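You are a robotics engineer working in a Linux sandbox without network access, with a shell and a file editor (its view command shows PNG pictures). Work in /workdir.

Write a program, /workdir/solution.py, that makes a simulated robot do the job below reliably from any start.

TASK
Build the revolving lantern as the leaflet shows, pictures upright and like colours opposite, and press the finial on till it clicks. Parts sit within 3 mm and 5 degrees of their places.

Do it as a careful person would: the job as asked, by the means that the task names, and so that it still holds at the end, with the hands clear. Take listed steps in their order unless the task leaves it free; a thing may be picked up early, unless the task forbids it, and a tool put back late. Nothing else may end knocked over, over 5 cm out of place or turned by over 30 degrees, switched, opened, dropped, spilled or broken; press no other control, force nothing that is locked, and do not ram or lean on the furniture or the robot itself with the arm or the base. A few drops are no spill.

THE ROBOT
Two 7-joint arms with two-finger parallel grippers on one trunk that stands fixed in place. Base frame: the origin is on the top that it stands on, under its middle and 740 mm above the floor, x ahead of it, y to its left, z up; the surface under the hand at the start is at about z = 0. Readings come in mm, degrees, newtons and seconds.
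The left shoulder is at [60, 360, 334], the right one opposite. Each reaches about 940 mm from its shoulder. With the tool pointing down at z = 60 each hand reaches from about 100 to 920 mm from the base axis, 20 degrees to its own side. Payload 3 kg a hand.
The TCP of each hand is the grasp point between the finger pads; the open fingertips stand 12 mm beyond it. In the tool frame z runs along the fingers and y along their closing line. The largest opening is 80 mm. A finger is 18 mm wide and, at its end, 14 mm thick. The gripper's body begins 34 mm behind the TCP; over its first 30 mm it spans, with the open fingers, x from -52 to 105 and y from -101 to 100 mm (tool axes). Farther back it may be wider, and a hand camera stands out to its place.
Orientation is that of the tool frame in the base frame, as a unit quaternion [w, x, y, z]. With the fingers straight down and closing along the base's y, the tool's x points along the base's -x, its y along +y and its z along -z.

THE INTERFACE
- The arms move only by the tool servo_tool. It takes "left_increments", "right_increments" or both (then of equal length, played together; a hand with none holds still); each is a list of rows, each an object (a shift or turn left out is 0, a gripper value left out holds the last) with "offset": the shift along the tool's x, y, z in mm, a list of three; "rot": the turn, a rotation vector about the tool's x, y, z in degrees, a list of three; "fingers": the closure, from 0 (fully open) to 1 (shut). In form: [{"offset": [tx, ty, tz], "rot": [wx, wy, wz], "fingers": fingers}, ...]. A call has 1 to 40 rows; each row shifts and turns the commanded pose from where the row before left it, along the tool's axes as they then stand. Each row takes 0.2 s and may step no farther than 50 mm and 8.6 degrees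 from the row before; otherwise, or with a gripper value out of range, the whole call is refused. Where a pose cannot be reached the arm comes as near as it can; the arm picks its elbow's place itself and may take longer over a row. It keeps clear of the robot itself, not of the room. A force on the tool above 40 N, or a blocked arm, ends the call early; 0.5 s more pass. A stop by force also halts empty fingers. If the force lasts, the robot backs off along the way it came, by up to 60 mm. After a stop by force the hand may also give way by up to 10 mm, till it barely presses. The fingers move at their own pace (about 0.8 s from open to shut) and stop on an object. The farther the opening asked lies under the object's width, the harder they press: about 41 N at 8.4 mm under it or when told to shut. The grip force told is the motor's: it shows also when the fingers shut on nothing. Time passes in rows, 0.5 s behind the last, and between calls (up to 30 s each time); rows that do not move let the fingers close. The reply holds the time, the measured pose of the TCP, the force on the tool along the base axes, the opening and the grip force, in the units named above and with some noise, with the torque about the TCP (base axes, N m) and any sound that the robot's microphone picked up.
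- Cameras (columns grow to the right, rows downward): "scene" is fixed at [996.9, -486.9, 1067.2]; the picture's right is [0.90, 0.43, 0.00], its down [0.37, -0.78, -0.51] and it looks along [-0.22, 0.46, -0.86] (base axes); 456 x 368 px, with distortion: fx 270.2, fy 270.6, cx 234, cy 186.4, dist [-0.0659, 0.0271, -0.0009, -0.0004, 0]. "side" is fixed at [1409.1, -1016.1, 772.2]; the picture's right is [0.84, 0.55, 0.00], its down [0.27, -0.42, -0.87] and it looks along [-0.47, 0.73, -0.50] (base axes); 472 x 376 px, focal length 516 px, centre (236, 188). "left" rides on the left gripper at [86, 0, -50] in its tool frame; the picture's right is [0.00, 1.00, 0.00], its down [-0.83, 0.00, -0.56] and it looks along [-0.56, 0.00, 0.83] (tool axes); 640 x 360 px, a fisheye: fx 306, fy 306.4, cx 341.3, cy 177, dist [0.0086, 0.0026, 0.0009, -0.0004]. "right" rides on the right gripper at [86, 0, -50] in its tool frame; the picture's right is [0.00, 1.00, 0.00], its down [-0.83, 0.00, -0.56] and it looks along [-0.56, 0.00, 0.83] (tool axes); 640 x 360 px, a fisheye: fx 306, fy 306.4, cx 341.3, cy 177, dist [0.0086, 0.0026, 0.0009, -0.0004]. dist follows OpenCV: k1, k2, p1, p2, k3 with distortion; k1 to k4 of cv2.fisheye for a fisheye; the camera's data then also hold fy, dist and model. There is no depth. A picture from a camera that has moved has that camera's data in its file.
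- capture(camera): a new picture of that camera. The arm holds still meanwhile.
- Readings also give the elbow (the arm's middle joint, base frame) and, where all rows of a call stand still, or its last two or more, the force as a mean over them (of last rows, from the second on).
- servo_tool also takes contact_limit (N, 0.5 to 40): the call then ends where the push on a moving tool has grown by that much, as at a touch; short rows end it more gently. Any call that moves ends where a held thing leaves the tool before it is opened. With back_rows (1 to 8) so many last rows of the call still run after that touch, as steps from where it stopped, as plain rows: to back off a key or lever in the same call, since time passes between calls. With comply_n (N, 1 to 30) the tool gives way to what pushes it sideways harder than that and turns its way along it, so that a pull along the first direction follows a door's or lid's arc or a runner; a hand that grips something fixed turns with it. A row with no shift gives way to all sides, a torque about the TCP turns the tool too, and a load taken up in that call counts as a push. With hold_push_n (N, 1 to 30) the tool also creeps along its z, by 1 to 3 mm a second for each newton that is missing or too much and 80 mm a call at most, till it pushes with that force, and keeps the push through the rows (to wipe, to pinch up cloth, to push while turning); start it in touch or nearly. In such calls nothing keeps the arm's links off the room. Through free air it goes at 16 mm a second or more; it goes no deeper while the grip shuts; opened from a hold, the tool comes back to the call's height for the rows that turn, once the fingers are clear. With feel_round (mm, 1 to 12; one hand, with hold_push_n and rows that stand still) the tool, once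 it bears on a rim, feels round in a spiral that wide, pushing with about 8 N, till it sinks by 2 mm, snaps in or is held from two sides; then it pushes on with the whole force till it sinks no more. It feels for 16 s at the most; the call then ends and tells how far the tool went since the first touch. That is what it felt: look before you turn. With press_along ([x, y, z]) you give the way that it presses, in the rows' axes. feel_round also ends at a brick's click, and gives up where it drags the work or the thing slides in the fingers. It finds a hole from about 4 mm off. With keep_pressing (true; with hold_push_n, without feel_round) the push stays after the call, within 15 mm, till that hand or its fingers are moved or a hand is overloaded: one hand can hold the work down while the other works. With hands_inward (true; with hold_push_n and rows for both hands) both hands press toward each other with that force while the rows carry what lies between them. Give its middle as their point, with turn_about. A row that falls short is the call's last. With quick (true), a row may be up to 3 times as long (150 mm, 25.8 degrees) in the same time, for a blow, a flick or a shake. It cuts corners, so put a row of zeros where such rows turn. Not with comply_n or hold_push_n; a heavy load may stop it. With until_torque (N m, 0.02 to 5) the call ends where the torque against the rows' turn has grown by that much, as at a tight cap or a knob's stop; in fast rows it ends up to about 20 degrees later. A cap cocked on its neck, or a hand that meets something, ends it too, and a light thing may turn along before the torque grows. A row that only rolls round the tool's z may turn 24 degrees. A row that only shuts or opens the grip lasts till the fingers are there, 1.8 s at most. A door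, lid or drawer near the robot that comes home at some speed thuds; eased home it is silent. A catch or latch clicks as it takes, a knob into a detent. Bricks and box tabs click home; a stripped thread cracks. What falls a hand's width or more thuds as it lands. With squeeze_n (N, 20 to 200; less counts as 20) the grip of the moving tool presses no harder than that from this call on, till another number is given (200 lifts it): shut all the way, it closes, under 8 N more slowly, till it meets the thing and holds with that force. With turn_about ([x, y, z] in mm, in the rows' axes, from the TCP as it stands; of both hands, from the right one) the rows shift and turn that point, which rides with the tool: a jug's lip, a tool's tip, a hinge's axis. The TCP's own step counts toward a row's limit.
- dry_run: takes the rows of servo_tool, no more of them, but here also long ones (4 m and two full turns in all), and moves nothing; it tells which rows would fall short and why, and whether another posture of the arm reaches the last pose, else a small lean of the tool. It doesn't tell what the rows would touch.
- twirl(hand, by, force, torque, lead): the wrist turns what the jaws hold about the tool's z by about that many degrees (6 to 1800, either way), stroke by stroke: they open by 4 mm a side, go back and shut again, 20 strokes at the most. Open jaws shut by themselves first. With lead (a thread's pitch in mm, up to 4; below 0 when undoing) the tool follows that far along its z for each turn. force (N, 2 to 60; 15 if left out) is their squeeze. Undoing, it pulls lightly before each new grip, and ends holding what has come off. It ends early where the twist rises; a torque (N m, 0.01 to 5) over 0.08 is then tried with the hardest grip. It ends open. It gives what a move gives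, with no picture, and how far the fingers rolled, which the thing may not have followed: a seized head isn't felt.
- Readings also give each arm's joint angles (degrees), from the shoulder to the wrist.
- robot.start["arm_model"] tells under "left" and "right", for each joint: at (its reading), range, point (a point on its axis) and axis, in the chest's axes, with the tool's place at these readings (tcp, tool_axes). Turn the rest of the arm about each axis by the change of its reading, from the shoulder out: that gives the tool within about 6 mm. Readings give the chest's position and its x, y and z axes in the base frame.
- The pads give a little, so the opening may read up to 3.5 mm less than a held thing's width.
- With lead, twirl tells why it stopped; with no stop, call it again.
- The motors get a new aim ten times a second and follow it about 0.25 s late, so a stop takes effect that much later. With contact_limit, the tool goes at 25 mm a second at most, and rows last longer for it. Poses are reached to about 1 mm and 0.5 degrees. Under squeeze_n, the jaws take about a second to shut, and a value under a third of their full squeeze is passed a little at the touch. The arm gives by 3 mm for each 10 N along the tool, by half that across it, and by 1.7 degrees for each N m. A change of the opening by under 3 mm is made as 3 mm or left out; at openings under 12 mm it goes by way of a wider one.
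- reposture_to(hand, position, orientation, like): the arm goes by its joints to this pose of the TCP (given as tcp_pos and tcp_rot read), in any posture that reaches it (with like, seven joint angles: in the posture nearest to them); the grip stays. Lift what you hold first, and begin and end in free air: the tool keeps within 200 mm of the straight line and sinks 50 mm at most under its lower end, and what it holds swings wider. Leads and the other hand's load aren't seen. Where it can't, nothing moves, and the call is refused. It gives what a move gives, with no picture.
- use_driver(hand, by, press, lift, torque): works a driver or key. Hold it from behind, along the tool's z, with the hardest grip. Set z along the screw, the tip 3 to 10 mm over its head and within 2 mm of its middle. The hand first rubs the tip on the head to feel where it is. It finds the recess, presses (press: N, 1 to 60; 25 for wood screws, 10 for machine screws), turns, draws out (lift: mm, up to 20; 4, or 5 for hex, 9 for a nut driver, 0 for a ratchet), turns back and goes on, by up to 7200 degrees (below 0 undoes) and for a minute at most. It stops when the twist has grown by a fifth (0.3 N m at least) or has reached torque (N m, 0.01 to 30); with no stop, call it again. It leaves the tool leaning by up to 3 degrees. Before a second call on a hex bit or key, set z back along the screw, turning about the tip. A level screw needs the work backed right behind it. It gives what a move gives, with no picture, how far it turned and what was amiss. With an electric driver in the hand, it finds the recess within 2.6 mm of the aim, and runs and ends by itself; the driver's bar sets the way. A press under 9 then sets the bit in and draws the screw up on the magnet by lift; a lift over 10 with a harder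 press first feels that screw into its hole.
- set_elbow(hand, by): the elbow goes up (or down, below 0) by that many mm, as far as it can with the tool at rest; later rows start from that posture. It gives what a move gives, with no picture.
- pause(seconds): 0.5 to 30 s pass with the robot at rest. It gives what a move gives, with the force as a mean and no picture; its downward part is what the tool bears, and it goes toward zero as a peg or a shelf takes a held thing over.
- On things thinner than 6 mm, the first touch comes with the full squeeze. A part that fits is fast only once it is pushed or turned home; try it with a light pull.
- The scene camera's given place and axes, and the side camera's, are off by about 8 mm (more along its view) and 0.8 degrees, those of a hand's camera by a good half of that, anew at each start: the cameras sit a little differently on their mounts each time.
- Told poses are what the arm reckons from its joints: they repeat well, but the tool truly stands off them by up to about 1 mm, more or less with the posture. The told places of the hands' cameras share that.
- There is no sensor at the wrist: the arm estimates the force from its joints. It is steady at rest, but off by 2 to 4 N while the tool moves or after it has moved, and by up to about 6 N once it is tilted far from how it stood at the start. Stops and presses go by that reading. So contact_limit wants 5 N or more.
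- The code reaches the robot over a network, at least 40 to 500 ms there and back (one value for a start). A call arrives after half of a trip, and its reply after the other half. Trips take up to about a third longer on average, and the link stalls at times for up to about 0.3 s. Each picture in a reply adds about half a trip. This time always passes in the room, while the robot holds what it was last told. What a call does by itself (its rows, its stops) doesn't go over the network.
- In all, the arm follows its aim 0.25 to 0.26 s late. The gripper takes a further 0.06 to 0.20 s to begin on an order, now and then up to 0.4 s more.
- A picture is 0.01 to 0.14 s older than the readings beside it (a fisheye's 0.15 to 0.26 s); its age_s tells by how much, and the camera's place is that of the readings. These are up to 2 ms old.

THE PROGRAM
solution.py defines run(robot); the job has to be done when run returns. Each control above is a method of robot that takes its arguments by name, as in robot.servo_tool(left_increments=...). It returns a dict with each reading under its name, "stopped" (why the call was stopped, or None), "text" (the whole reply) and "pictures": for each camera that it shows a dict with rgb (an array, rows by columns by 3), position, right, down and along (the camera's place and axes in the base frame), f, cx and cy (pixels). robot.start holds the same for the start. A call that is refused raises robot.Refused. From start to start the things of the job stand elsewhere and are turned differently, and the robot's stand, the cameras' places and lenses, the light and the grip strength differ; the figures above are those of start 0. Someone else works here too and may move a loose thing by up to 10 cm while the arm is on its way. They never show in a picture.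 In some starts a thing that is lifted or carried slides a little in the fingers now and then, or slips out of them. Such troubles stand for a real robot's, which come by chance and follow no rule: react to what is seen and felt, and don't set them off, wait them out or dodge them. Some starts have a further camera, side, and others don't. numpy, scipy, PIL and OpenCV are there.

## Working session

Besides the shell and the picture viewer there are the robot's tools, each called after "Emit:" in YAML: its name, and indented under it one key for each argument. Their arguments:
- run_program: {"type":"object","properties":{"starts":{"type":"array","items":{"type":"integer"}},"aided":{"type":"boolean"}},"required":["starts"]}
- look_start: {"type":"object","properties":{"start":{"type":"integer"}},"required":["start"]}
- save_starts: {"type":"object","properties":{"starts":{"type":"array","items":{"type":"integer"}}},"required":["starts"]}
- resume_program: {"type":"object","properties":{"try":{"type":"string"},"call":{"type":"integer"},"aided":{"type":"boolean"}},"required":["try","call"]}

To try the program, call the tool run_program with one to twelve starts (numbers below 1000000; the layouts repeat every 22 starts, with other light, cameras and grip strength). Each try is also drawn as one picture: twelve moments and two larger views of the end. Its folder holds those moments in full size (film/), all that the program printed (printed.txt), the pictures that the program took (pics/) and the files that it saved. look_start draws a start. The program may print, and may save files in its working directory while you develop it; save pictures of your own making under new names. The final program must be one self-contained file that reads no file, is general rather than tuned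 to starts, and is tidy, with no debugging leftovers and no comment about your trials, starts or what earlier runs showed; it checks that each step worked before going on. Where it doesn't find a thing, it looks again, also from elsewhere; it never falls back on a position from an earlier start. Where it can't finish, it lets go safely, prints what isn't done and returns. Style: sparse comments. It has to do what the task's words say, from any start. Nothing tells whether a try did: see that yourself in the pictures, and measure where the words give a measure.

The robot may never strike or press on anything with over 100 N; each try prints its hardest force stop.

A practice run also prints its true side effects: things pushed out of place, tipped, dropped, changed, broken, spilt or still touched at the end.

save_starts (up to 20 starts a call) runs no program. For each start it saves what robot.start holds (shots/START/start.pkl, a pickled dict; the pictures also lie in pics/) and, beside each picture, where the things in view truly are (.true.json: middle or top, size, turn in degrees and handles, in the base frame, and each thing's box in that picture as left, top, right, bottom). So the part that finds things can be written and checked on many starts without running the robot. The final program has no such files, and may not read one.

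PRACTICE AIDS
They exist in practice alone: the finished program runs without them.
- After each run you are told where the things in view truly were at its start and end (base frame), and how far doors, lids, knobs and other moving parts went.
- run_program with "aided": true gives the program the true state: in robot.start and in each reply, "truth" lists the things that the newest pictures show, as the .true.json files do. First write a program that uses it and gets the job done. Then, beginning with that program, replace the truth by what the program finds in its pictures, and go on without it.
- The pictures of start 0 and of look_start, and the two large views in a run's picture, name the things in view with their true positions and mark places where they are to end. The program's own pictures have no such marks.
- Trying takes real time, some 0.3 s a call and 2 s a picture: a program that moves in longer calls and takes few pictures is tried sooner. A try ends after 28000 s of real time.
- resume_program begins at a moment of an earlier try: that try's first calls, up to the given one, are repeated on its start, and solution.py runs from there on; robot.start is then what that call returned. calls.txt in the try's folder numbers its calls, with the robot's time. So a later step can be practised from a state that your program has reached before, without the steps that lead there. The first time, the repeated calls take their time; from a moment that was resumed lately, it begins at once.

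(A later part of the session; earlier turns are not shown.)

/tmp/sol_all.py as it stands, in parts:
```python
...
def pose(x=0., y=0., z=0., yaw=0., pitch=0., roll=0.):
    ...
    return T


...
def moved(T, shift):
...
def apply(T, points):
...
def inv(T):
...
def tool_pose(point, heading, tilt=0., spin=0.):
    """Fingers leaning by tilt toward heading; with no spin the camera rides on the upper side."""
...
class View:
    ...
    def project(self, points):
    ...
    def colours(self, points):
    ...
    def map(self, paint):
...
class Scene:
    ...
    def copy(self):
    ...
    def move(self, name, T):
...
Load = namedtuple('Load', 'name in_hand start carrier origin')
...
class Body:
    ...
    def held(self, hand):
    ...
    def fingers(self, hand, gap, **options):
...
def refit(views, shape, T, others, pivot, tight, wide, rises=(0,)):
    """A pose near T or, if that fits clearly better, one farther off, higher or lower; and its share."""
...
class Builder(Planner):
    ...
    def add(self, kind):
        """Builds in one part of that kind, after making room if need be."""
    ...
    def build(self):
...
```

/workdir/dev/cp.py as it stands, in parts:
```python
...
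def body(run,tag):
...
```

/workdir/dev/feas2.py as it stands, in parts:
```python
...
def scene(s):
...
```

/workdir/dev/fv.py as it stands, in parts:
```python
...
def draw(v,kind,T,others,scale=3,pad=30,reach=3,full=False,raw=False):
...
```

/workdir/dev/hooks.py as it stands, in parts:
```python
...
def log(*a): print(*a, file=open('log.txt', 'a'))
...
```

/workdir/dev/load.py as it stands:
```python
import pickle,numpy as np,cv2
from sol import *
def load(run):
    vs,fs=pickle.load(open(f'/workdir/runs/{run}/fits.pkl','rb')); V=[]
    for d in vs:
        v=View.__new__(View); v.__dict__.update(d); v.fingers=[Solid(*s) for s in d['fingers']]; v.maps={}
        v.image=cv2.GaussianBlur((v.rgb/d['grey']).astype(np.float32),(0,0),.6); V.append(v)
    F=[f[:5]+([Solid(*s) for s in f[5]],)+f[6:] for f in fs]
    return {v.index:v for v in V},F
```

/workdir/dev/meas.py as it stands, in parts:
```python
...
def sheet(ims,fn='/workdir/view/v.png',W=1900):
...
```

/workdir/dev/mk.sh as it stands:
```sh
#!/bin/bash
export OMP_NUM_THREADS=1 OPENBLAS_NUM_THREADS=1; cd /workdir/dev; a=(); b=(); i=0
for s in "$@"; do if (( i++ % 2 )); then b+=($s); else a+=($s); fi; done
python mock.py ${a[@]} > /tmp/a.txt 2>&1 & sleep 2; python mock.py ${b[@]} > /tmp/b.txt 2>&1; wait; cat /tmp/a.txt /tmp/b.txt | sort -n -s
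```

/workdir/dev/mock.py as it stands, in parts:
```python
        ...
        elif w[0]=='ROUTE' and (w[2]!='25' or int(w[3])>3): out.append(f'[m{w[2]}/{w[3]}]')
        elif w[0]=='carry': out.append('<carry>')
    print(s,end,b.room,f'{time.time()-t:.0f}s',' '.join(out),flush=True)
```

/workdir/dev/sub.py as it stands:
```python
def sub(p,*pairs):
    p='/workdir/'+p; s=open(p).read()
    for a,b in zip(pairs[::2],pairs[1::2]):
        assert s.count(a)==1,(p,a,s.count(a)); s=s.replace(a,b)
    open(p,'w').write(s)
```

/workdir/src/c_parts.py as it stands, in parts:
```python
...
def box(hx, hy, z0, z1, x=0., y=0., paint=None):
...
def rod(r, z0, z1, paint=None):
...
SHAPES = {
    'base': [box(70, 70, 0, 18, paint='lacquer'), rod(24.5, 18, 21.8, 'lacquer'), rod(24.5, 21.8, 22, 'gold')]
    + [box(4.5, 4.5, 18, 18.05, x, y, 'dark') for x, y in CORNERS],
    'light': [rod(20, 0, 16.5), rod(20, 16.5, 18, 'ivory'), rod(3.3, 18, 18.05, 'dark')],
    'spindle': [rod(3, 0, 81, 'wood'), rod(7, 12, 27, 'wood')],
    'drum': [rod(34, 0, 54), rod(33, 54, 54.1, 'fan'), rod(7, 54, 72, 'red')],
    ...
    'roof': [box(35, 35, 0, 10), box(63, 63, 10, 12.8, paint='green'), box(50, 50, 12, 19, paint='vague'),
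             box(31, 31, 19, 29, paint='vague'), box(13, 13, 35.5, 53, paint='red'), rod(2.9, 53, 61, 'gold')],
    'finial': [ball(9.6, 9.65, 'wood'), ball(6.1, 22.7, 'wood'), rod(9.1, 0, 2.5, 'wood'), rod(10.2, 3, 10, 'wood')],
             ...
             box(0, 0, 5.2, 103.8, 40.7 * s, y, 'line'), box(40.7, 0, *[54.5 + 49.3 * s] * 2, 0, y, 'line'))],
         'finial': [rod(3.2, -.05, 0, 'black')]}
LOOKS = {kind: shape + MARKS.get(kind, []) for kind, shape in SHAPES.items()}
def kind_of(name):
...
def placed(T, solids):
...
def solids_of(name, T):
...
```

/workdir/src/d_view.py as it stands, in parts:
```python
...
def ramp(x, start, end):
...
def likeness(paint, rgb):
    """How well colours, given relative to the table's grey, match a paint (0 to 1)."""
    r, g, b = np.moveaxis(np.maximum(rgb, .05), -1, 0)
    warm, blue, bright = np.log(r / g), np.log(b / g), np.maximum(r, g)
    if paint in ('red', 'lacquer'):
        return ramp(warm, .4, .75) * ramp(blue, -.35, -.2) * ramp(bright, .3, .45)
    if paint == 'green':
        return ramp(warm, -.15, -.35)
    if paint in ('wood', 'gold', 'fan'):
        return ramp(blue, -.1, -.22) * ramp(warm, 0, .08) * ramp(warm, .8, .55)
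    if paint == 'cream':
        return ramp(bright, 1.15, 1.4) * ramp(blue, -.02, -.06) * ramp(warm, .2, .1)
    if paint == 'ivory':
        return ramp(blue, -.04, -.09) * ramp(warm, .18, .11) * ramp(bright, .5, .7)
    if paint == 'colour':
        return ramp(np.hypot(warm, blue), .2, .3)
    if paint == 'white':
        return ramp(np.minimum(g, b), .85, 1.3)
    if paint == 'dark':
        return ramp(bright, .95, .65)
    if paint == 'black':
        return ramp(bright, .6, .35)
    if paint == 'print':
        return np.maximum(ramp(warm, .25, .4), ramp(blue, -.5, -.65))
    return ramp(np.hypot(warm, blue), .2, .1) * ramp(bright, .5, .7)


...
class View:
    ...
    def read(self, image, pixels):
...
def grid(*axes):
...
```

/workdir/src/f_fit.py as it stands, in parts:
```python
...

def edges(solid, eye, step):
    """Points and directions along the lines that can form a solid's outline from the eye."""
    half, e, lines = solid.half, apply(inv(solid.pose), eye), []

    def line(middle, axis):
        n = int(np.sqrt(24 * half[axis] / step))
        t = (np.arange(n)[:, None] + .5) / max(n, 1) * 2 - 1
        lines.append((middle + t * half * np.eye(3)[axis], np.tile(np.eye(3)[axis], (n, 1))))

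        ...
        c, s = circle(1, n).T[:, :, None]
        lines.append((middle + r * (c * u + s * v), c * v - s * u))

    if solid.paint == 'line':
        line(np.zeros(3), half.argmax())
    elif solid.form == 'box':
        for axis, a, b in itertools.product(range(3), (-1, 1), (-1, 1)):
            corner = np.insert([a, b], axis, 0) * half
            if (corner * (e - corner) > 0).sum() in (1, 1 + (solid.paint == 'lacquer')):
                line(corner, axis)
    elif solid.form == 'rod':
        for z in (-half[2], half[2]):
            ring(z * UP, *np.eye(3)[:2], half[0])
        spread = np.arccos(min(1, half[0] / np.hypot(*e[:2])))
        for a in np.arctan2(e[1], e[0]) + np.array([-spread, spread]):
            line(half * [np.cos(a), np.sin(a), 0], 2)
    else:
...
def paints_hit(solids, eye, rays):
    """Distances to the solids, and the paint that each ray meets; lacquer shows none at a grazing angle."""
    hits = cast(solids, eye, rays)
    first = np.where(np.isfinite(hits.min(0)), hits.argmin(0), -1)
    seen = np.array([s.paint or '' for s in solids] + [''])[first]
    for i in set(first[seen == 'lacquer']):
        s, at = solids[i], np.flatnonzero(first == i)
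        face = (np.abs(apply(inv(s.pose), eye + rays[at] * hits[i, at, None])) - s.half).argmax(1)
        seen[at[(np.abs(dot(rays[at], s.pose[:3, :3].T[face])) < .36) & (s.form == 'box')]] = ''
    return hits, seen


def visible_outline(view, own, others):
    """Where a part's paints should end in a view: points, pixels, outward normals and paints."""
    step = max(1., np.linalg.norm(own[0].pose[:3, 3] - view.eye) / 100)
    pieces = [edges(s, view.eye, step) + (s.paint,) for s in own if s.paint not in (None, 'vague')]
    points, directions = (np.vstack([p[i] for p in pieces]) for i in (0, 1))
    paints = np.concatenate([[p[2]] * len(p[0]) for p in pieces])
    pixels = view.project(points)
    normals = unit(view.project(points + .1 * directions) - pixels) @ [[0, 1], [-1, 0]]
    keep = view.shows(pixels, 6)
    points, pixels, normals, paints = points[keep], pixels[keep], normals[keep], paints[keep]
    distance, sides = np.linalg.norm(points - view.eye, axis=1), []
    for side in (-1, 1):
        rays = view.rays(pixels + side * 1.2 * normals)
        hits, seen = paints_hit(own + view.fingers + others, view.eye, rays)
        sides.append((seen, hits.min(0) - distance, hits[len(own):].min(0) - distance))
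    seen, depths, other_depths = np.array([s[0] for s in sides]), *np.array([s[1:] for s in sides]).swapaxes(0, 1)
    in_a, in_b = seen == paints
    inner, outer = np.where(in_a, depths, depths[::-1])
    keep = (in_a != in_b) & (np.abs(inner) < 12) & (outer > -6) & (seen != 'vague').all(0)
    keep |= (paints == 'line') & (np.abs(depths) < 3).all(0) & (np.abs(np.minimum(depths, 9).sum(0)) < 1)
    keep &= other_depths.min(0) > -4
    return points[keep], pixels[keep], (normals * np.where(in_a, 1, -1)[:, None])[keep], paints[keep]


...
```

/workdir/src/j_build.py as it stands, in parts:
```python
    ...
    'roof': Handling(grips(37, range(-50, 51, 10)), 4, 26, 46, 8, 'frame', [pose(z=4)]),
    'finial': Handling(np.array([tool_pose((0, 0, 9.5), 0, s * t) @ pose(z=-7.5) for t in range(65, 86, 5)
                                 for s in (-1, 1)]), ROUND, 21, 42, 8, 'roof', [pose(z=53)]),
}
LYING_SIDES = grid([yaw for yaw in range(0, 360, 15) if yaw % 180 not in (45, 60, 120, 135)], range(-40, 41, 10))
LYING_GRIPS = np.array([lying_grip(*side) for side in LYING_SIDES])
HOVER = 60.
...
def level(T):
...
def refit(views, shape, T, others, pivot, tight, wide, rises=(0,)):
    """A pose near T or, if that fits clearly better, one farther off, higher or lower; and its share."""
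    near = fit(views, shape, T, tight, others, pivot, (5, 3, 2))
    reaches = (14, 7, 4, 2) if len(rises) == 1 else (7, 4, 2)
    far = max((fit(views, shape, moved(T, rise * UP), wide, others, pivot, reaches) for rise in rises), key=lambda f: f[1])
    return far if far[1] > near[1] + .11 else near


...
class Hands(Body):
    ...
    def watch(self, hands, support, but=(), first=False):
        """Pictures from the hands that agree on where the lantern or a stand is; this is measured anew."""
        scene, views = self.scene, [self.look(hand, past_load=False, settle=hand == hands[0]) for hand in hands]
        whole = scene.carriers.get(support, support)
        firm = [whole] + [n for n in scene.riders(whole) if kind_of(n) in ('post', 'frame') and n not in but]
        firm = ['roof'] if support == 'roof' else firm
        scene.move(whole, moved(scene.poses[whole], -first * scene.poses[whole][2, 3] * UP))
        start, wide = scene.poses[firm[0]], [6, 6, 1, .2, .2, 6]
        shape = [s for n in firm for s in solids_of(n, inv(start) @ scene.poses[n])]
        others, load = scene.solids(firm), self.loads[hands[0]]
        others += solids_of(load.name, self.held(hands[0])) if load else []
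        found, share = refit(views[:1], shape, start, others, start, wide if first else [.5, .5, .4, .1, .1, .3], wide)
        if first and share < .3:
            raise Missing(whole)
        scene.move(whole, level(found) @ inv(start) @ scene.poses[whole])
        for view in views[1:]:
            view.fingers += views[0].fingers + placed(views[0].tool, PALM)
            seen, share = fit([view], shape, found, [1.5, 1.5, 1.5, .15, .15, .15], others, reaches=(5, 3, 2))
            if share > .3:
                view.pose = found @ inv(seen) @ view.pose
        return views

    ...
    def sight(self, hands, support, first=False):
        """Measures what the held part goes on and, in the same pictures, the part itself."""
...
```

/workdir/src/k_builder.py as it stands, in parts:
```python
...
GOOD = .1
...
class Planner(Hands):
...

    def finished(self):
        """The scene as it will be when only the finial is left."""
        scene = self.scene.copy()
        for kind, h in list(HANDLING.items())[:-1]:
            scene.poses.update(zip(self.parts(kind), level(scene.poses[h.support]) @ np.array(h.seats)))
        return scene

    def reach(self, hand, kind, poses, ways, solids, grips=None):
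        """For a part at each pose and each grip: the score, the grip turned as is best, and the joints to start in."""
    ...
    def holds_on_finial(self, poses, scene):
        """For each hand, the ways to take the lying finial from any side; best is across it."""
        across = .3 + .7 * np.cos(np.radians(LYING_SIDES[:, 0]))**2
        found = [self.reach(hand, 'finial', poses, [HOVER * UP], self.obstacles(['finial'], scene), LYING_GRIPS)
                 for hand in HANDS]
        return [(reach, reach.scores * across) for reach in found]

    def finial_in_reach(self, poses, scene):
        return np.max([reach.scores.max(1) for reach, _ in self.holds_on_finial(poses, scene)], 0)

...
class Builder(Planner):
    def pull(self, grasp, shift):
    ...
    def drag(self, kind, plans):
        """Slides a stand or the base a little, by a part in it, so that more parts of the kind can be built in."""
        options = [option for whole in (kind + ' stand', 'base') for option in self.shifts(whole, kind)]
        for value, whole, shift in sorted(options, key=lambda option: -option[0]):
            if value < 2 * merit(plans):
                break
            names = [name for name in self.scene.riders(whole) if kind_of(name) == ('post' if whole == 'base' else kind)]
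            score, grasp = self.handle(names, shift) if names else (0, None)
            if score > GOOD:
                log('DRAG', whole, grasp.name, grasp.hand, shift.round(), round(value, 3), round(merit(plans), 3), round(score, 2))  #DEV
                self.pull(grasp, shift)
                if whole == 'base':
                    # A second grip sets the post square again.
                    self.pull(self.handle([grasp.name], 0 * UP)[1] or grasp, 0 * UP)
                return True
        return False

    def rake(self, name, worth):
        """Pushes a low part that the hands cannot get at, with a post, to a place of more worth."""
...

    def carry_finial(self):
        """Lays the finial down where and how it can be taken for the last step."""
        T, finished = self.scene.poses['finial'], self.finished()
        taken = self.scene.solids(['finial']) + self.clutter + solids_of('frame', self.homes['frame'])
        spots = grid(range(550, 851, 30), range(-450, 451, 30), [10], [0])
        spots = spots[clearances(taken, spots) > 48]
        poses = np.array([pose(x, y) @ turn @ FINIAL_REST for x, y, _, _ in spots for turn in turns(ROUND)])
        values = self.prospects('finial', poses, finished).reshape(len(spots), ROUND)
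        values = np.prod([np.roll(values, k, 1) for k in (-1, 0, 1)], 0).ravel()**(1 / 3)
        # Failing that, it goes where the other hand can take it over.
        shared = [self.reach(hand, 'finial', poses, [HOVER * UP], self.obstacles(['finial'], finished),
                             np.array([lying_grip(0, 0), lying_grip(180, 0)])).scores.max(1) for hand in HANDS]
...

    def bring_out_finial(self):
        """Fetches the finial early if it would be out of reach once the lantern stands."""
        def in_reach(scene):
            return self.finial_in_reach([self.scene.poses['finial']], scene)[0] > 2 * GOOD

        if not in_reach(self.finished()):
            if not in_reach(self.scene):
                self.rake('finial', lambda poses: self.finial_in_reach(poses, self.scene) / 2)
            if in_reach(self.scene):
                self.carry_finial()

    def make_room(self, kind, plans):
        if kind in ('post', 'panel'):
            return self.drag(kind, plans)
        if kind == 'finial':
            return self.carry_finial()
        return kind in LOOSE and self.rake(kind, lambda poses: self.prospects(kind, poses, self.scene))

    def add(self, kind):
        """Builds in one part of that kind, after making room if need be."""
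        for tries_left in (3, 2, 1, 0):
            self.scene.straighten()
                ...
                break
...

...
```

```bash
cd /workdir/dev; cat > t42.py <<'E'
import build,sys,glob,os
build.load()
from load import *
from meas import sheet
np.set_printoptions(precision=2,suppress=True,linewidth=200)
ims=[]
for r in sorted(glob.glob('/workdir/runs/02[0-6]*')+glob.glob('/workdir/runs/047*')):
    if not os.path.exists(r+'/fits.pkl'): continue
    V,F=load(r.split('/')[-1]); seen=set(); out=[]
    for i,f in enumerate(F):
        if f[1]=='lantern' and len(f[8])==6 and f[0][0] not in seen:
            v=V[f[0][0]]; T=f[3]; e=apply(inv(T),v.eye)
            if np.linalg.norm(e-[0,0,45])>130: continue
            seen.add(f[0][0]); ax=int(abs(e[1])>abs(e[0])); p=np.zeros((4,3)); p[:,ax]=13*np.sign(e[ax]); p[:,1-ax]=(-10,10,-10,10); p[:,2]=(41,41,49,49)
            c=np.median(v.colours(apply(T,p)),0); out.append('(%.2f %.2f %.2f)'%(np.log(c[0]/c[1]),np.log(c[2]/c[1]),c[0]))
            if len(seen)==2:
                q=v.project(apply(T,[0,0,48])); ims.append(np.ascontiguousarray(cv2.getRectSubPix(v.rgb,(260,200),tuple(map(float,q)))[::-1,::-1,::-1]))
    if out: print(r[-11:],*out[:5])
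sheet(ims,W=1600)
E
python t42.py
```

```text
020_start28 (0.92 -0.03 0.40) (0.50 0.01 0.41) (0.61 -0.02 0.38) (1.03 -0.09 0.42)
020_start29 (0.81 -0.03 0.46) (0.84 -0.03 0.39) (0.72 -0.03 0.38) (0.88 -0.05 0.50)
020_start32 (0.77 0.01 0.54) (0.86 0.02 0.53) (0.76 -0.05 0.47) (0.82 0.00 0.61)
026_start38 (0.76 -0.02 0.54) (0.84 0.00 0.56) (0.85 -0.09 0.43) (0.75 -0.02 0.60)
026_start40 (0.52 0.01 0.54) (0.46 0.00 0.45) (0.60 -0.03 0.46) (0.39 -0.00 0.51)
026_start43 (0.64 0.01 0.66) (0.60 0.02 0.62) (0.67 -0.01 0.52) (0.78 -0.01 0.66)
026_start44 (0.63 0.01 0.65) (0.45 0.06 0.72) (0.69 0.01 0.55) (0.70 0.01 0.65)
047_start36 (0.80 -0.01 0.63) (0.95 -0.02 0.62) (0.78 -0.02 0.62) (0.72 -0.04 0.69)
047_start41 (0.65 0.01 0.65) (0.45 0.01 0.63) (0.47 -0.00 0.55) (0.53 0.01 0.58) (0.74 0.02 0.84)
047_start52 (0.93 -0.09 0.40) (0.45 -0.02 0.38) (0.60 0.01 0.40) (0.89 -0.04 0.44)
047_start55 (0.78 -0.00 0.50) (0.57 -0.00 0.50) (0.49 -0.01 0.43) (0.49 -0.00 0.44) (0.49 0.02 0.58)
```

View /workdir/view/v.png

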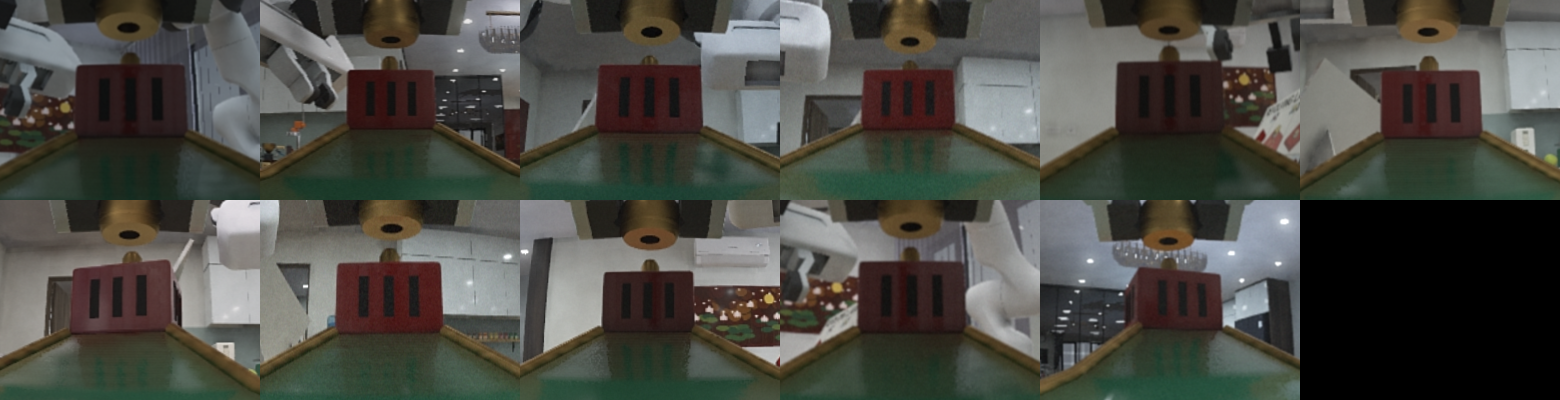

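```bash
cd /workdir/dev; python - <<'E'
from sub import sub
sub('src/d_view.py',"""    if paint == 'green':""","""    if paint == 'maroon':
        return ramp(warm, .14, .32) * ramp(blue, -.25, -.14)
    if paint == 'slit':
        return ramp(warm, .36, .18)
    if paint == 'green':""")
sub('src/c_parts.py',"""             box(31, 31, 19, 29, paint='vague'), box(13, 13, 35.5, 53, paint='red'), rod(2.9, 53, 61, 'gold')],""",
"""             box(31, 31, 19, 29, paint='vague'), box(15, 15, 29, 37, paint='vague'),
             box(13, 13, 35.5, 53, paint='maroon'), rod(2.9, 53, 61, 'gold')],""")
E
cat > t43.py <<'E'
import build,sys,glob,os
build.load()
from load import *
from meas import sheet
np.set_printoptions(precision=2,suppress=True,linewidth=200)
ims=[]
for r in sorted(glob.glob('/workdir/runs/02[0-6]*')+glob.glob('/workdir/runs/047*')):
    if not os.path.exists(r+'/fits.pkl'): continue
    V,F=load(r.split('/')[-1]); seen=set(); out=[]
    for i,f in enumerate(F):
        if f[1]=='lantern' and len(f[8])==6 and f[0][0] not in seen:
            v=V[f[0][0]]; T=f[2]; e=apply(inv(T),v.eye)
            if np.linalg.norm(e-[0,0,45])>130: continue
            seen.add(f[0][0]); 
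            X,s=refit([v],SHAPES['roof'],T,f[5],T,[6,6,1,.2,.2,6],[6,6,1,.2,.2,6])
            out.append('%.2f%s'%(s,X[:3,3].round(1)))
            if len(seen)==1:
                ax=int(abs(e[1])>abs(e[0])); g=grid(np.arange(64,32,-.1),np.arange(-16,16,.1)); p=np.zeros((len(g),3)); p[:,ax]=13*np.sign(e[ax]); p[:,1-ax]=g[:,1]; p[:,2]=g[:,0]
                ims.append(v.read(v.rgb,v.project(apply(X,p)).reshape(320,320,2))[:,:,::-1].astype(float))
    if out: print(r[-11:],*out[:4])
m=np.mean(ims,0); print('cols',m[160:240,:,2].mean(0)[::5].round()); print('rows',m[:,155:165,2].mean(1)[::5].round())
sheet([np.clip(x*2,0,255).astype(np.uint8) for x in [m]+ims[:4]],W=1620)
E
python t43.py
```

```text
020_start28 0.80[654.7  45.9 133.3] 0.76[655.   46.4 133.5] 0.68[654.3  45.4 134.1] 0.43[653.5  45.9 133.6]
020_start29 0.66[586.2 -95.2 131.4] 0.69[587.3 -94.5 133.3] 0.55[588.1 -94.6 134. ] 0.49[587.2 -94.9 132.7]
020_start32 0.84[669.1   1.7 134.6] 0.79[669.3   2.1 135. ] 0.65[669.1   3.3 135.3] 0.73[668.7   3.6 135.1]
026_start38 0.81[629.2   7.8 132.3] 0.70[629.    8.7 132.9] 0.72[629.6   7.9 133.2] 0.97[629.3   7.9 132.2]
026_start40 0.52[713.1  11.3 133.2] 0.79[713.2  11.9 133.4] 0.78[713.3   9.6 133.8] 0.51[713.1  10.6 132.4]
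026_start43 0.85[729.9   6.  133.4] 0.80[729.7   6.6 133.6] 0.75[730.1   6.6 134.5] 0.64[730.2   5.7 131.6]
026_start44 0.60[569.6  40.8 133.3] 0.59[569.9  40.3 133.5] 0.58[570.2  40.8 133.5] 0.76[569.3  42.9 133.3]
047_start36 0.73[700.4 -56.1 130.9] 0.85[700.3 -56.2 132.5] 0.60[700.4 -57.  132.4] 0.52[699.6 -55.8 132.7]
047_start41 0.55[793.4 108.6 132.7] 0.68[793.2 108.1 133.3] 0.52[793.  108.5 133.1] 0.55[793.3 108.3 133.3]
047_start52 0.53[622.2  96.8 131.9] 0.75[622.3  97.  133.8] 0.75[622.2  95.8 134.4] 0.50[621.5  95.6 133.3]
047_start55 0.55[704.7  -4.6 133.7] 0.69[703.5  -3.5 133.9] 0.48[702.3  -3.5 134. ] 0.56[703.1  -3.6 133.9]
cols [101. 103. 104. 103. 102. 106.  88.  62.  63.  63.  63.  63.  63.  63.  63.  63.  62.  49.  27.  23.  23.  24.  36.  58.  61.  61.  61.  60.  60.  52.  30.  24.  23.  23.  29.  53.  60.  60.  61.
  61.  61.  58.  36.  24.  23.  23.  26.  48.  62.  63.  64.  64.  64.  64.  64.  64.  64.  63.  87. 109. 111. 108. 103. 104.]
rows [126. 127. 125. 124. 123. 124. 113. 110. 113. 115. 109. 103.  90.  89.  88.  86.  86.  85.  86.  83.  80.  80.  73.  66.  63.  62.  58.  51.  50.  46.  29.  23.  22.  22.  23.  22.  22.  23.  23.
  22.  22.  22.  22.  22.  22.  22.  24.  31.  34.  34.  43.  58.  59.  56.  51.  49.  46.  39.  34.  31.  31.  32.  32.  33.]
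```

View /workdir/view/v.png

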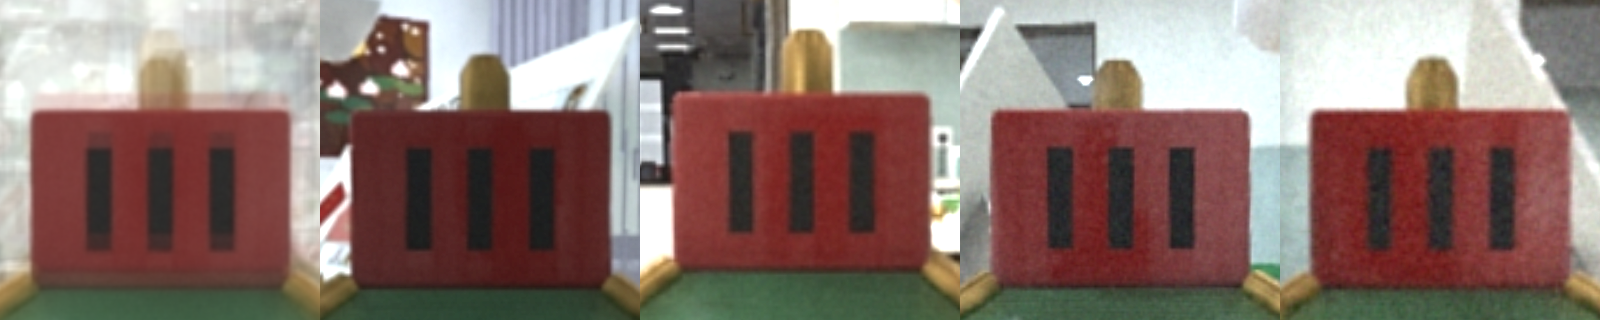

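```bash
cd /workdir/dev; python - <<'E'
from sub import sub
sub('src/c_parts.py',"""box(13, 13, 35.5, 53, paint='maroon'), rod(2.9, 53, 61, 'gold')],""",
"""box(13, 13, 35.5, 53, paint='maroon'), rod(2.9, 53, 59, 'gold'), rod(2.9, 59, 61, 'vague')],""",
"""         'finial': [rod(3.2""","""         'roof': [mark for a in (-13, 13) for b in (-6.1, 0, 6.1) for mark in (
             box(.05, 1.2, 39.1, 49.1, a, b, 'slit'), box(1.2, .05, 39.1, 49.1, b, a, 'slit'))],
         'finial': [rod(3.2""")
sub('src/j_build.py',"""for s in solids_of(n, inv(start) @ scene.poses[n])]""","""for s in placed(inv(start) @ scene.poses[n], LOOKS[kind_of(n)])]""")
E
cat > t44.py <<'E'
import build,sys,glob,os
build.load()
from load import *
from meas import sheet
from fv import draw
np.set_printoptions(precision=1,suppress=True,linewidth=200)
ims=[]; W=[6,6,1.5,.2,.2,6]
for r in sorted(glob.glob('/workdir/runs/02[0-6]*')+glob.glob('/workdir/runs/047*')):
    if not os.path.exists(r+'/fits.pkl'): continue
    V,F=load(r.split('/')[-1]); seen=set(); out=[]; T=None
    for i,f in enumerate(F):
        if f[1]=='lantern' and len(f[8])==6 and f[0][0] not in seen:
            v=V[f[0][0]]; e=apply(inv(f[2]),v.eye)
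            if np.linalg.norm(e-[0,0,45])>130: continue
            seen.add(f[0][0]); first=T is None; T=f[2] if first else T
            X,s=refit([v],LOOKS['roof'],T,f[5],T,W if first else [.5,.5,.4,.1,.1,.3],W)
            out.append('%.2f%s'%(s,(X[:3,3] if first else X[:3,3]-T[:3,3]))); T=level(X)
            if '55' in r[-2:] or r[-2:]=='29' and first: ims.append(draw(v,[tuple(s) for s in LOOKS['roof'][4:]],X,f[5],2.5,12))
    if out: print(r[-11:],*out[:6])
sheet(ims[:5],W=1620)
E
python t44.py
```

```text
020_start28 0.85[654.8  46.2 133.2] 0.84[-0.1  0.2  0.3] 0.73[ 0.  -0.2  0.1] 0.56[-0.2 -0.  -0.1]
020_start29 0.61[586.7 -95.1 131.5] 0.78[0.6 0.5 1.9] 0.59[-0.1  0.   0.1] 0.57[ 0.1 -0.7 -0.5]
020_start32 0.86[669.    2.1 134.8] 0.74[ 0.  -0.1  0.2] 0.67[-0.1  0.3 -0.1] 0.77[0.1 0.2 0.1]
026_start38 0.75[629.2   7.4 132.3] 0.65[-0.2  0.1  0.1] 0.65[ 0.6 -0.2  0.3] 0.82[-0.3  0.2 -0.4]
026_start40 0.69[713.1  11.9 133.1] 0.89[0.1 0.  0.3] 0.80[ 0.  -2.3  0.5] 0.58[ 0.2  0.2 -0.8]
026_start43 0.91[729.9   6.1 133.4] 0.87[-0.1  0.1  0.1] 0.70[ 0.2 -0.2  0.4] 0.60[ 0.1 -0.  -0.7]
026_start44 0.64[569.6  40.1 133.1] 0.74[ 0.2 -0.1  0.2] 0.59[0.3 0.1 0.1] 0.51[-0.2  0.  -0.2]
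047_start36 0.62[700.5 -55.9 130.8] 0.86[-0.2 -0.1  1.9] 0.73[-0.1 -0.2  0.3] 0.63[ 0.2 -0.  -0.4]
047_start41 0.75[793.4 108.7 132.6] 0.86[-0.2 -0.2  0.5] 0.75[-0.1  0.   0. ] 0.74[ 0. -0.  0.] 0.69[-0.1  1.7 -0.5] 0.85[3.4 0.4 0.4]
047_start52 0.60[622.3  97.1 133.7] 0.82[-0.1 -0.   0.1] 0.81[-0.2 -1.4  0.7] 0.64[-0.2  0.8 -1.1]
047_start55 0.48[701.9  -2.8 133.6] 0.58[ 0.1  0.1 -0.1] 0.56[-0.3 -0.4  0.3] 0.57[ 0.2  0.2 -0.1] 0.52[-0.6  0.  -0.4] 0.79[-0.4  2.7  0.7]
```

View /workdir/view/v.png

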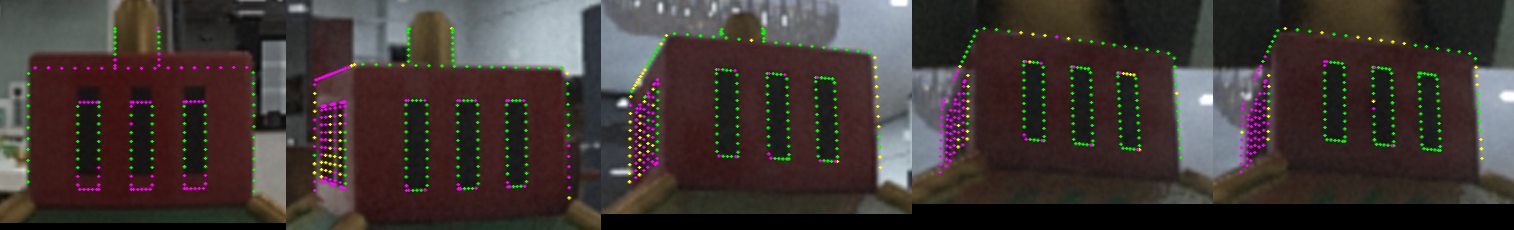

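```bash
cd /workdir/dev; python - <<'E'
from sub import sub
sub('src/f_fit.py',"""(solid.paint == 'lacquer')""","""(solid.paint in GLOSSY)""",
"""set(first[seen == 'lacquer'])""","""set(first[np.isin(seen, GLOSSY)])""",
"""the paint that each ray meets; lacquer shows none at a grazing angle.""","""the paint that each ray meets; glossy ones do not show at a grazing angle.""",
"""def edges(solid""","""GLOSSY = ('lacquer', 'maroon', 'slit')


def edges(solid""")
sub('src/j_build.py',"far if far[1] > near[1] + .11 else near","far if far[1] > near[1] + .11 * (tight != wide) else near",
"[6, 6, 1, .2, .2, 6]","[6, 6, 1.5, .2, .2, 6]")
E
cat > t45.py <<'E'
import glob,os,copy,re
from cp import *
from load import load
from meas import sheet
from fv import draw
np.set_printoptions(precision=1,suppress=True,linewidth=200)
sol.log=lambda *a:None
ims=[]
runs=[r.split('/')[-1] for r in sorted(glob.glob('/workdir/runs/02[0-6]*')+glob.glob('/workdir/runs/04[7-9]*')+glob.glob('/workdir/runs/0[5-9]*')) if os.path.exists(r+'/cp_roof0.pkl')]
for R in runs:
    if sys.argv[1:] and not any(a in R for a in sys.argv[1:]): continue
    V,F=load(R); b=body(R,'roof0'); b.scene.poses.pop('finial'); seen=set(); last=-9; pair=None
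    for f in F:
        if f[1]=='finial' and len(f[0])<=2 and f[7] is not None and np.allclose(f[7],V[f[0][0]].tool) and f[0][0] not in seen:
            seen.add(f[0][0]); vs=[copy.copy(V[i]) for i in f[0]]; h=vs[0].hand; first=f[0][0]>last+2; last=f[0][0]
            for v in vs: v.pose=v.told@b.mounts[v.hand]; v.fingers=list(v.fingers[:4])
            if first: b.loads[h]=Load('finial',inv(vs[0].tool)@f[2],None,None,None); print(f'\n{R[-11:]}',b.loads[h].in_hand[:3,3],end=' | ')
            it=iter(vs); b.look=lambda *a,**k: next(it); b.tool=lambda hand: vs[0].tool
            b.sight([v.hand for v in vs],'roof',first)
            rel=(b.held(h)-b.scene.poses['roof'])[:3,3]-[0,0,53]
            print(b.loads[h].in_hand[[0,2],3],'r',rel,end=' | ')
            if sys.argv[1:]: ims+=[draw(v,[tuple(s._replace(pose=inv(b.held(h))@s.pose)) for s in placed(b.held(h),LOOKS['finial'])+placed(b.scene.poses['roof'],LOOKS['roof'][4:])],b.held(h),[],1.5 if v.hand==h else 3,8) for v in vs]
print()
if ims: sheet(ims[:14],W=1620)
E
python t45.py
```

```text
020_start28 [ 9.2  0.  11.4] | [ 9.5 11.7] r [-0.7  3.5 35.7] | [ 9.1 11.7] r [ 0.2 -0.6 17.7] | [ 9.1 11.5] r [0.2 0.  1.3] | 
020_start29 [ 8.2  0.  12.1] | [ 8.3 13.3] r [ 0.4  1.8 37.1] | [ 8.2 13.8] r [ 0.5 -0.6 15.3] | [ 8.4 13.5] r [-0.8  0.1  1.3] | 
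020_start32 [ 8.9 -0.  10.4] | [9.  9.4] r [-1.  -1.9 35.2] | [9.5 8.9] r [ 0.6 -1.1 16.9] | [10.1  9.3] r [ 0.1 -0.7 -0.1] | 
026_start38 [ 9.2 -0.  11.2] | [ 9.6 10.7] r [ 1.9 -2.6 36.8] | [ 9.6 10.8] r [-0.2  0.1 16.4] | [ 9.9 10.6] r [-0.2 -0.4  0.8] | 
026_start40 [ 8.2  0.  11.6] | [ 8.3 11.8] r [-1.1  0.2 36.8] | [ 8.3 11.6] r [ 0.1 -1.  14.5] | [ 8.8 11.9] r [0.5 2.1 0.3] | 
026_start43 [ 8.7  0.  10.9] | [10.  11.2] r [ 0.7  1.  35.4] | [10.3 10.9] r [ 0.2 -2.8 16. ] | [10.4 10.4] r [ 0.6 -2.8  0.3] | 
026_start44 [ 8.4 -0.  11.5] | [ 8.2 11.4] r [-1.2 -1.4 36.8] | [ 8.4 11.9] r [-1.1  5.  17.2] | [ 8.9 11.6] r [0.3 0.4 0.8] | 
047_start36 [ 8.5  0.  11.4] | [ 9.3 11.6] r [-0.3 -1.6 37.4] | [ 9.3 11.5] r [ 0.5 -0.3 15.4] | [ 9.7 11.2] r [-0.1 -1.   0.9] | 
047_start41 [ 8.3  0.  11.8] | [ 8.1 11.8] r [-1.   0.3 36.6] | [ 7.7 11.7] r [-0.   2.2 15.6] | [ 7.7 11.5] r [-0.1  1.6  1.1] | [ 7.5 11.3] r [0.  1.9 1.2] | 
047_start41 [ 8.4  0.  11.7] | [ 8.2 11.6] r [-1.9 -2.5 38.3] | [ 8.  11.4] r [ 0.4  0.4 17.6] | [ 8.3 12.2] r [-0.1  0.1  0.6] | 
047_start52 [ 9.2 -0.  11.8] | [ 6.9 13. ] r [-2.2 -1.  36.7] | [ 6.9 13. ] r [-1.4 -1.6 16.6] | [ 7.2 13.2] r [-0.7 -1.5  1.8] | 
047_start55 [ 7.9  0.  11. ] | [ 6.6 10.5] r [-1.3  3.  37.9] | [ 6.2 11. ] r [-0.1  0.3 15.2] | [ 6.  11.5] r [-0.3 -0.   1.2] | [ 5.8 11.7] r [-0.4 -0.5  1.1] | 
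047_start55 [ 8.7  0.  10.7] | [ 8.2 10.8] r [ 1.3 -4.  38.9] | [ 7.7 10.8] r [-1.2  4.3 17.2] | [ 7.8 11.6] r [-0.2  4.6  7.1] | [ 7.7 11.6] r [-0.4  2.6  7. ] | [ 7.6 11.6] r [0.5 2.6 7.1] | [ 3.3 11. ] r [-0.9  1.6  4.2] | [ 3.3 11. ] r [-1.   0.5  3.7] | 
```

```bash
cd /workdir; for r in runs/020_start{28,29,32} runs/026_start{38,40,43,44} runs/047_start{36,41,52}; do echo -n "${r##*/}: "; awk '/^JOB finial/{f=1; printf " | "} f&&/servo.*contact_limit.: (7|40)/{match($0,/p\[[^]]*\]/); p=substr($0,RSTART+2,RLENGTH-3); n=split(p,a," "); match($0,/F\[[^]]*\]/); q=substr($0,RSTART+2,RLENGTH-3); m=split(q,b," "); printf "%s/%s%s ",a[n],b[m],($0~/snap|click/)?"*":""}' $r/log.txt; echo; done; cd dev; python t45.py 047_start41 >/dev/null
```

```text
020_start28:  | 201./6.9 200.1/11.1* 
020_start29:  | 200.9/11.1 199.7/17.9* 
020_start32:  | 200.3/7.7 200.1/12.9 199.3/17.4* 
026_start38:  | 199.4/6.6 199.3/12.7 199.1/18.5 198.3/23.4* 
026_start40:  | 200.3/-0.5 200./7.9 199.9/11.4 199.5/16.9 198.7/23.6* 
026_start43:  | 201.1/-1.3 200.9/6.9 200.8/11.9 200.7/17.2 199.9/21.9* 
026_start44:  | 199.9/4.5 199./9.1* 
047_start36:  | 200.5/0.6 200.3/9.8 200.2/15. 199.9/19.1 199.2/25.4* 
047_start41:  | 199./1.9 198.8/8.5 198.7/15.1 198.5/19.8 198.5/24.5 198.4/29.4 198.3/34.2 198.4/39.4 198.9/4.6 198.9/1.1 198.7/7.1 198.7/12.5 198.6/17.5 198.6/24. 198.5/28.5 198.4/32. 198.4/36.8 199./4.3  | 199.3/1.7 199./10.8 198.9/16.1 198.6/21.8 198.5/25.7 198.1/32.2* 
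047_start52:  | 200.7/-1.9 200.3/7.6 199.8/11.9* 
```

View /workdir/view/v.png

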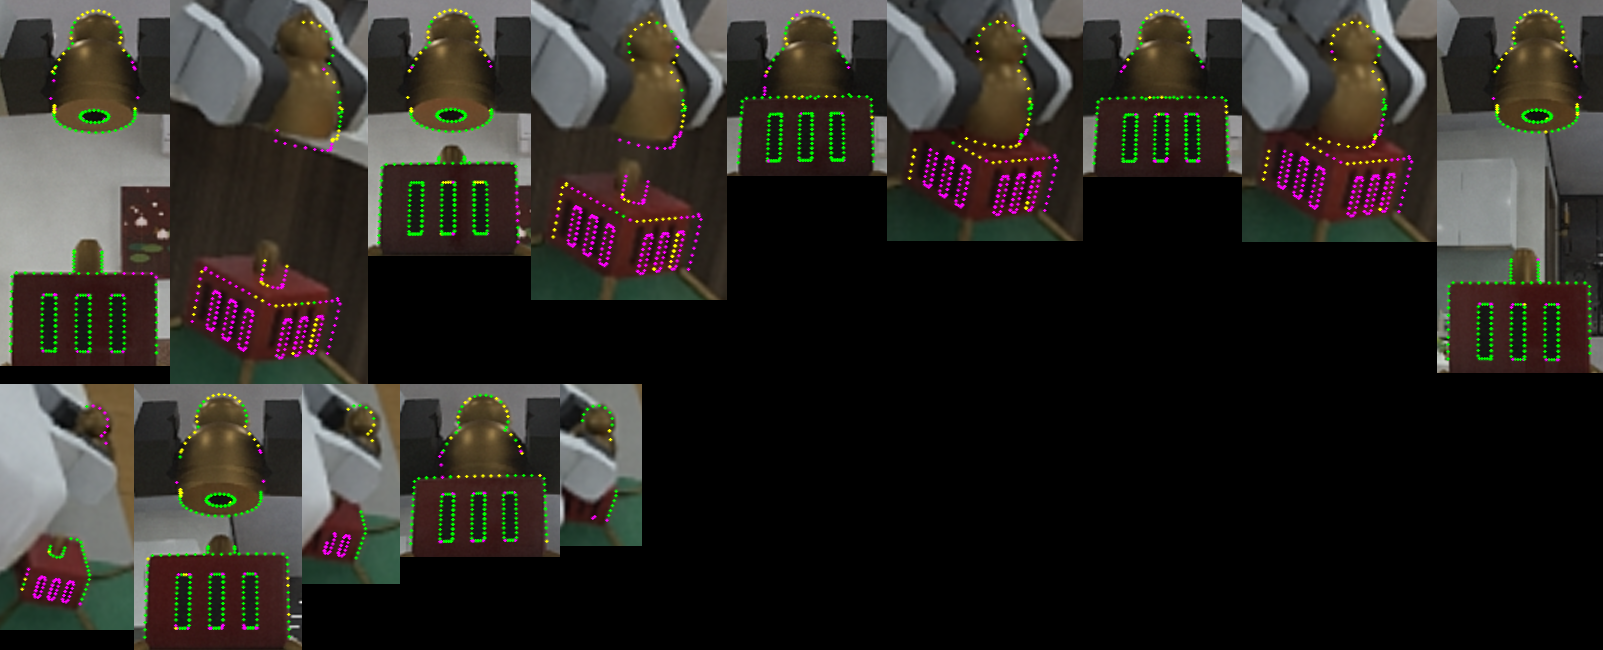

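```bash
cd /workdir/dev; python - <<'E'
from sub import sub
sub('src/f_fit.py',"""    pieces = [edges(s, view.eye, step) + (s.paint,) for s in own if s.paint not in (None, 'vague')]""",
"""    unclear = (None, 'vague') if step < 1.3 else (None, 'vague', 'slit')
    pieces = [edges(s, view.eye, step) + (s.paint,) for s in own if s.paint not in unclear]""")
sub('src/j_build.py',"tool_pose((0, 0, 9.5), 0, s * t) @ pose(z=-7.5)","tool_pose((0, 0, 13), 0, s * t) @ pose(z=-6)",
"""LYING_SIDES = grid([yaw for yaw in range(0, 360, 15) if yaw % 180 not in (45, 60, 120, 135)], range(-40, 41, 10))
""","""LYING_SIDES = np.vstack([grid(grid((0, 180), range(-30, 31, 15)).sum(1), range(-40, 41, 10)),
                         grid((90, 270), range(-30, 31, 10))])
""")
sub('src/k_builder.py',
'''    def finished(self):
        """The scene as it will be when only the finial is left."""
        scene = self.scene.copy()
''','''    def finished(self, shift=0.):
        """The scene as it will be when only the finial is left, with the base shifted by so much."""
        scene = self.scene.copy()
        scene.move('base', moved(scene.poses['base'], shift))
''',
'''from any side; best is across it."""
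        across = .3 + .7 * np.cos(np.radians(LYING_SIDES[:, 0]))**2''','''from any side; held by its ends it may squirt out."""
        across = .15 + .85 * np.cos(np.radians(LYING_SIDES[:, 0]))**2''',
"np.max([reach.scores.max(1) for reach, _ in self.holds_on_finial(poses, scene)], 0)","np.max([scores.max(1) for _, scores in self.holds_on_finial(poses, scene)], 0)",
"""  #DEV
                self.pull(grasp, shift)
""","""  #DEV
                if whole == 'base' and self.bring_out_finial(shift):
                    return True
                self.pull(grasp, shift)
""",
'''    def carry_finial(self):''','''    def carry_finial(self, finished):''',
"""        T, finished = self.scene.poses['finial'], self.finished()
""","""        T = self.scene.poses['finial']
""",
'''    def bring_out_finial(self):
        """Fetches the finial early if it would be out of reach once the lantern stands."""
        def in_reach(scene):
            return self.finial_in_reach([self.scene.poses['finial']], scene)[0] > 2 * GOOD

        if not in_reach(self.finished()):
            if not in_reach(self.scene):
                self.rake('finial', lambda poses: self.finial_in_reach(poses, self.scene) / 2)
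            if in_reach(self.scene):
                self.carry_finial()
''','''    def bring_out_finial(self, shift=0.):
        """Fetches the finial early if it would be hard to get at once the lantern stands."""
        def now_and_later():
            return [self.finial_in_reach([self.scene.poses['finial']], scene)[0]
                    for scene in (self.scene, self.finished(shift))]

        if max(now_and_later()) < 2.5 * GOOD:
            self.rake('finial', lambda poses: self.finial_in_reach(poses, self.scene) / 2.5)
        now, later = now_and_later()
        log('FINIAL', round(now, 2), round(later, 2))  #DEV
        return later < min(.6, .75 * now) and self.carry_finial(self.finished(shift))
''',
"return self.carry_finial()","return self.carry_finial(self.scene)",
"(3, 2, 1, 0)","(4, 3, 2, 1, 0)")
sub('dev/mock.py',"""        elif w[0]=='carry': out.append('<carry>')""","""        elif w[0]=='carry': out.append(f'<c{w[2][0]}{w[3]}>')
        elif w[0]=='FINIAL': out.append(f'F{w[1][1:]}/{w[2][1:]}')""")
E
python t45.py | cut -c1-200; cd ..; for s in 45 42 41 36 52; do echo "## $s"; grep -E "^TRUTH|^JOB|^DRAG" runs/047_start$s/log.txt | awk '/^JOB|^DRAG/{j=$1" "$2" "$4; next} NF==9{k=$6" "$7" "$8" "$9; gsub(/\/[0-9]+/,"",k); if(k!=p){printf "[%s] %s\n",j,k; p=k}}' | awk '{a[NR]=$0} END{for(i=1;i<=NR;i++) if(i==NR||substr(a[i],1,index(a[i],"]"))!=substr(a[i+1],1,index(a[i+1],"]"))) printf "%s  ",a[i]; print ""}'; done
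```

```text
020_start28 [ 9.2  0.  11.4] | [ 9.2 11.9] r [-0.8  3.3 35.8] | [ 9.  11.8] r [ 0.1 -0.7 17.7] | [ 9.2 11.7] r [-0.1 -0.   1.2] | 
020_start29 [ 8.2  0.  12.1] | [ 8.4 13.2] r [ 0.2  1.8 37. ] | [ 8.2 13.8] r [ 0.5 -0.6 15.4] | [ 8.3 13.8] r [-0.4 -0.2  1.2] | 
020_start32 [ 8.9 -0.  10.4] | [8.5 9.8] r [-1.1 -1.5 35.5] | [8.2 9.9] r [ 0.4  0.2 17.8] | [8.1 9.9] r [-0.   0.5  1.5] | 
026_start38 [ 9.2 -0.  11.2] | [ 8.7 11.5] r [ 2.  -1.6 37.4] | [ 8.8 11.5] r [-0.1  1.  16.9] | [ 8.7 11.6] r [-0.1  0.9  1.5] | 
026_start40 [ 8.2  0.  11.6] | [ 8.1 12. ] r [-1.1 -0.  36.9] | [ 7.7 12.1] r [ 0.1 -1.7 14.8] | [ 7.8 12.9] r [0.6 0.7 0.7] | 
026_start43 [ 8.7  0.  10.9] | [ 9.2 11.9] r [ 0.7  2.  36. ] | [ 8.9 12.1] r [ 0.  -1.1 16.8] | [ 8.6 11.9] r [ 0.7 -0.6  1.3] | 
026_start44 [ 8.4 -0.  11.5] | [ 7.9 11.7] r [-1.3 -1.  37. ] | [ 7.8 12.4] r [-1.2  5.7 17.6] | [ 9.3 12. ] r [0.  0.6 0.3] | 
047_start36 [ 8.5  0.  11.4] | [ 8.5 12.3] r [-0.1 -0.7 37.9] | [ 8.6 12.2] r [ 0.6  0.6 15.8] | [ 8.8 12.1] r [0.5 0.  1.3] | 
047_start41 [ 8.3  0.  11.8] | [ 6.2 13.4] r [-0.8 -1.9 37.6] | [ 5.9 13.2] r [ 0.2  0.1 16.6] | [ 6.1 13.3] r [ 0.4 -0.6  1.7] | [ 5.9 13.3] r [ 0.1 -0.5  1.8] | 
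047_start41 [ 8.4  0.  11.7] | [ 8.2 11.6] r [-1.9 -2.5 38.3] | [ 8.1 11.4] r [ 0.4  0.4 17.6] | [ 8.3 12.2] r [-0.1  0.1  0.6] | 
047_start52 [ 9.2 -0.  11.8] | [ 8.4 11.8] r [-1.4  0.5 35.9] | [ 8.  12.1] r [-0.7 -0.4 16. ] | [ 8.4 12.4] r [ 0.1 -0.5  1.1] | 
047_start55 [ 7.9  0.  11. ] | [ 6.1 10.9] r [-0.7  2.7 38.1] | [ 5.5 11.6] r [ 0.7 -0.  15.6] | [ 5.4 11.6] r [ 0.  -0.2  1.6] | [ 5.4 11.8] r [-0.2 -0.6  1.4] | 
047_start55 [ 8.7  0.  10.7] | [ 8.3 10.7] r [ 1.3 -4.2 38.9] | [ 8.  10.6] r [-1.2  4.  17.1] | [ 8.1 11.6] r [0.1 4.6 6.8] | [ 7.8 11.6] r [0.  2.6 6.8] | [ 7.7 11.7] r [0.7 2.8 7. ] | [ 0.9 12.5] r
## 45
[JOB post#1 0] 0:+0 1:+0 2:+0 3:-1  [DRAG base left] 0:+0 1:+0 2:+0 3:+0  [JOB panel#0 2] 0:+0 1:+0 2:-2 3:+0  [JOB panel#3 1] 0:-2 1:+0 2:-2 3:+0  [JOB panel#2 0] 0:-2 1:+1 2:-2 3:+0  [JOB panel#1 3] 0:-2 1:+1 2:+0 3:-4  
## 42
[JOB post#3 3] 0:+0 1:+1 2:+0 3:+0  [JOB panel#3 2] 0:+3 1:+0 2:+0 3:+0  [JOB panel#0 1] 0:+3 1:-4 2:+0 3:+0  [JOB panel#2 3] 0:-1 1:-4 2:+0 3:+0  [JOB panel#1 0] 0:-1 1:-4 2:+1 3:+0  
## 41
[JOB post#2 0] 0:+1 1:+1 2:+0 3:+0  [JOB panel#3 3] 0:+0 1:+1 2:-1 3:+0  [JOB panel#0 2] 0:+4 1:+0 2:-1 3:+0  [JOB panel#2 0] 0:+4 1:+0 2:+0 3:+0  [JOB finial 0] 0:+3 1:+0 2:+0 3:+0  
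## 36
[JOB post#1 3] 0:+0 1:-1 2:-1 3:-1  [DRAG base left] 0:+0 1:+0 2:+0 3:+0  [JOB panel#3 2] 0:+0 1:+0 2:+0 3:-3  [JOB panel#0 3] 0:+0 1:-3 2:+0 3:+0  
## 52
[JOB post#3 2] 0:+1 1:+0 2:+0 3:+0  [JOB panel#0 1] 0:+1 1:+0 2:-1 3:+0  [JOB panel#3 0] 0:+4 1:+0 2:+0 3:+0  [JOB panel#2 3] 0:+3 1:+0 2:+0 3:+0  [JOB panel#1 2] 0:+2 1:+0 2:+0 3:-3  [JOB frame 0] 0:+2 1:+0 2:+0 3:-2  
```

```bash
cd /workdir; (bash dev/mk.sh $(seq 0 21) > /tmp/mockall.txt 2>&1 &) ; sleep 1
```

```text
(no output)
```

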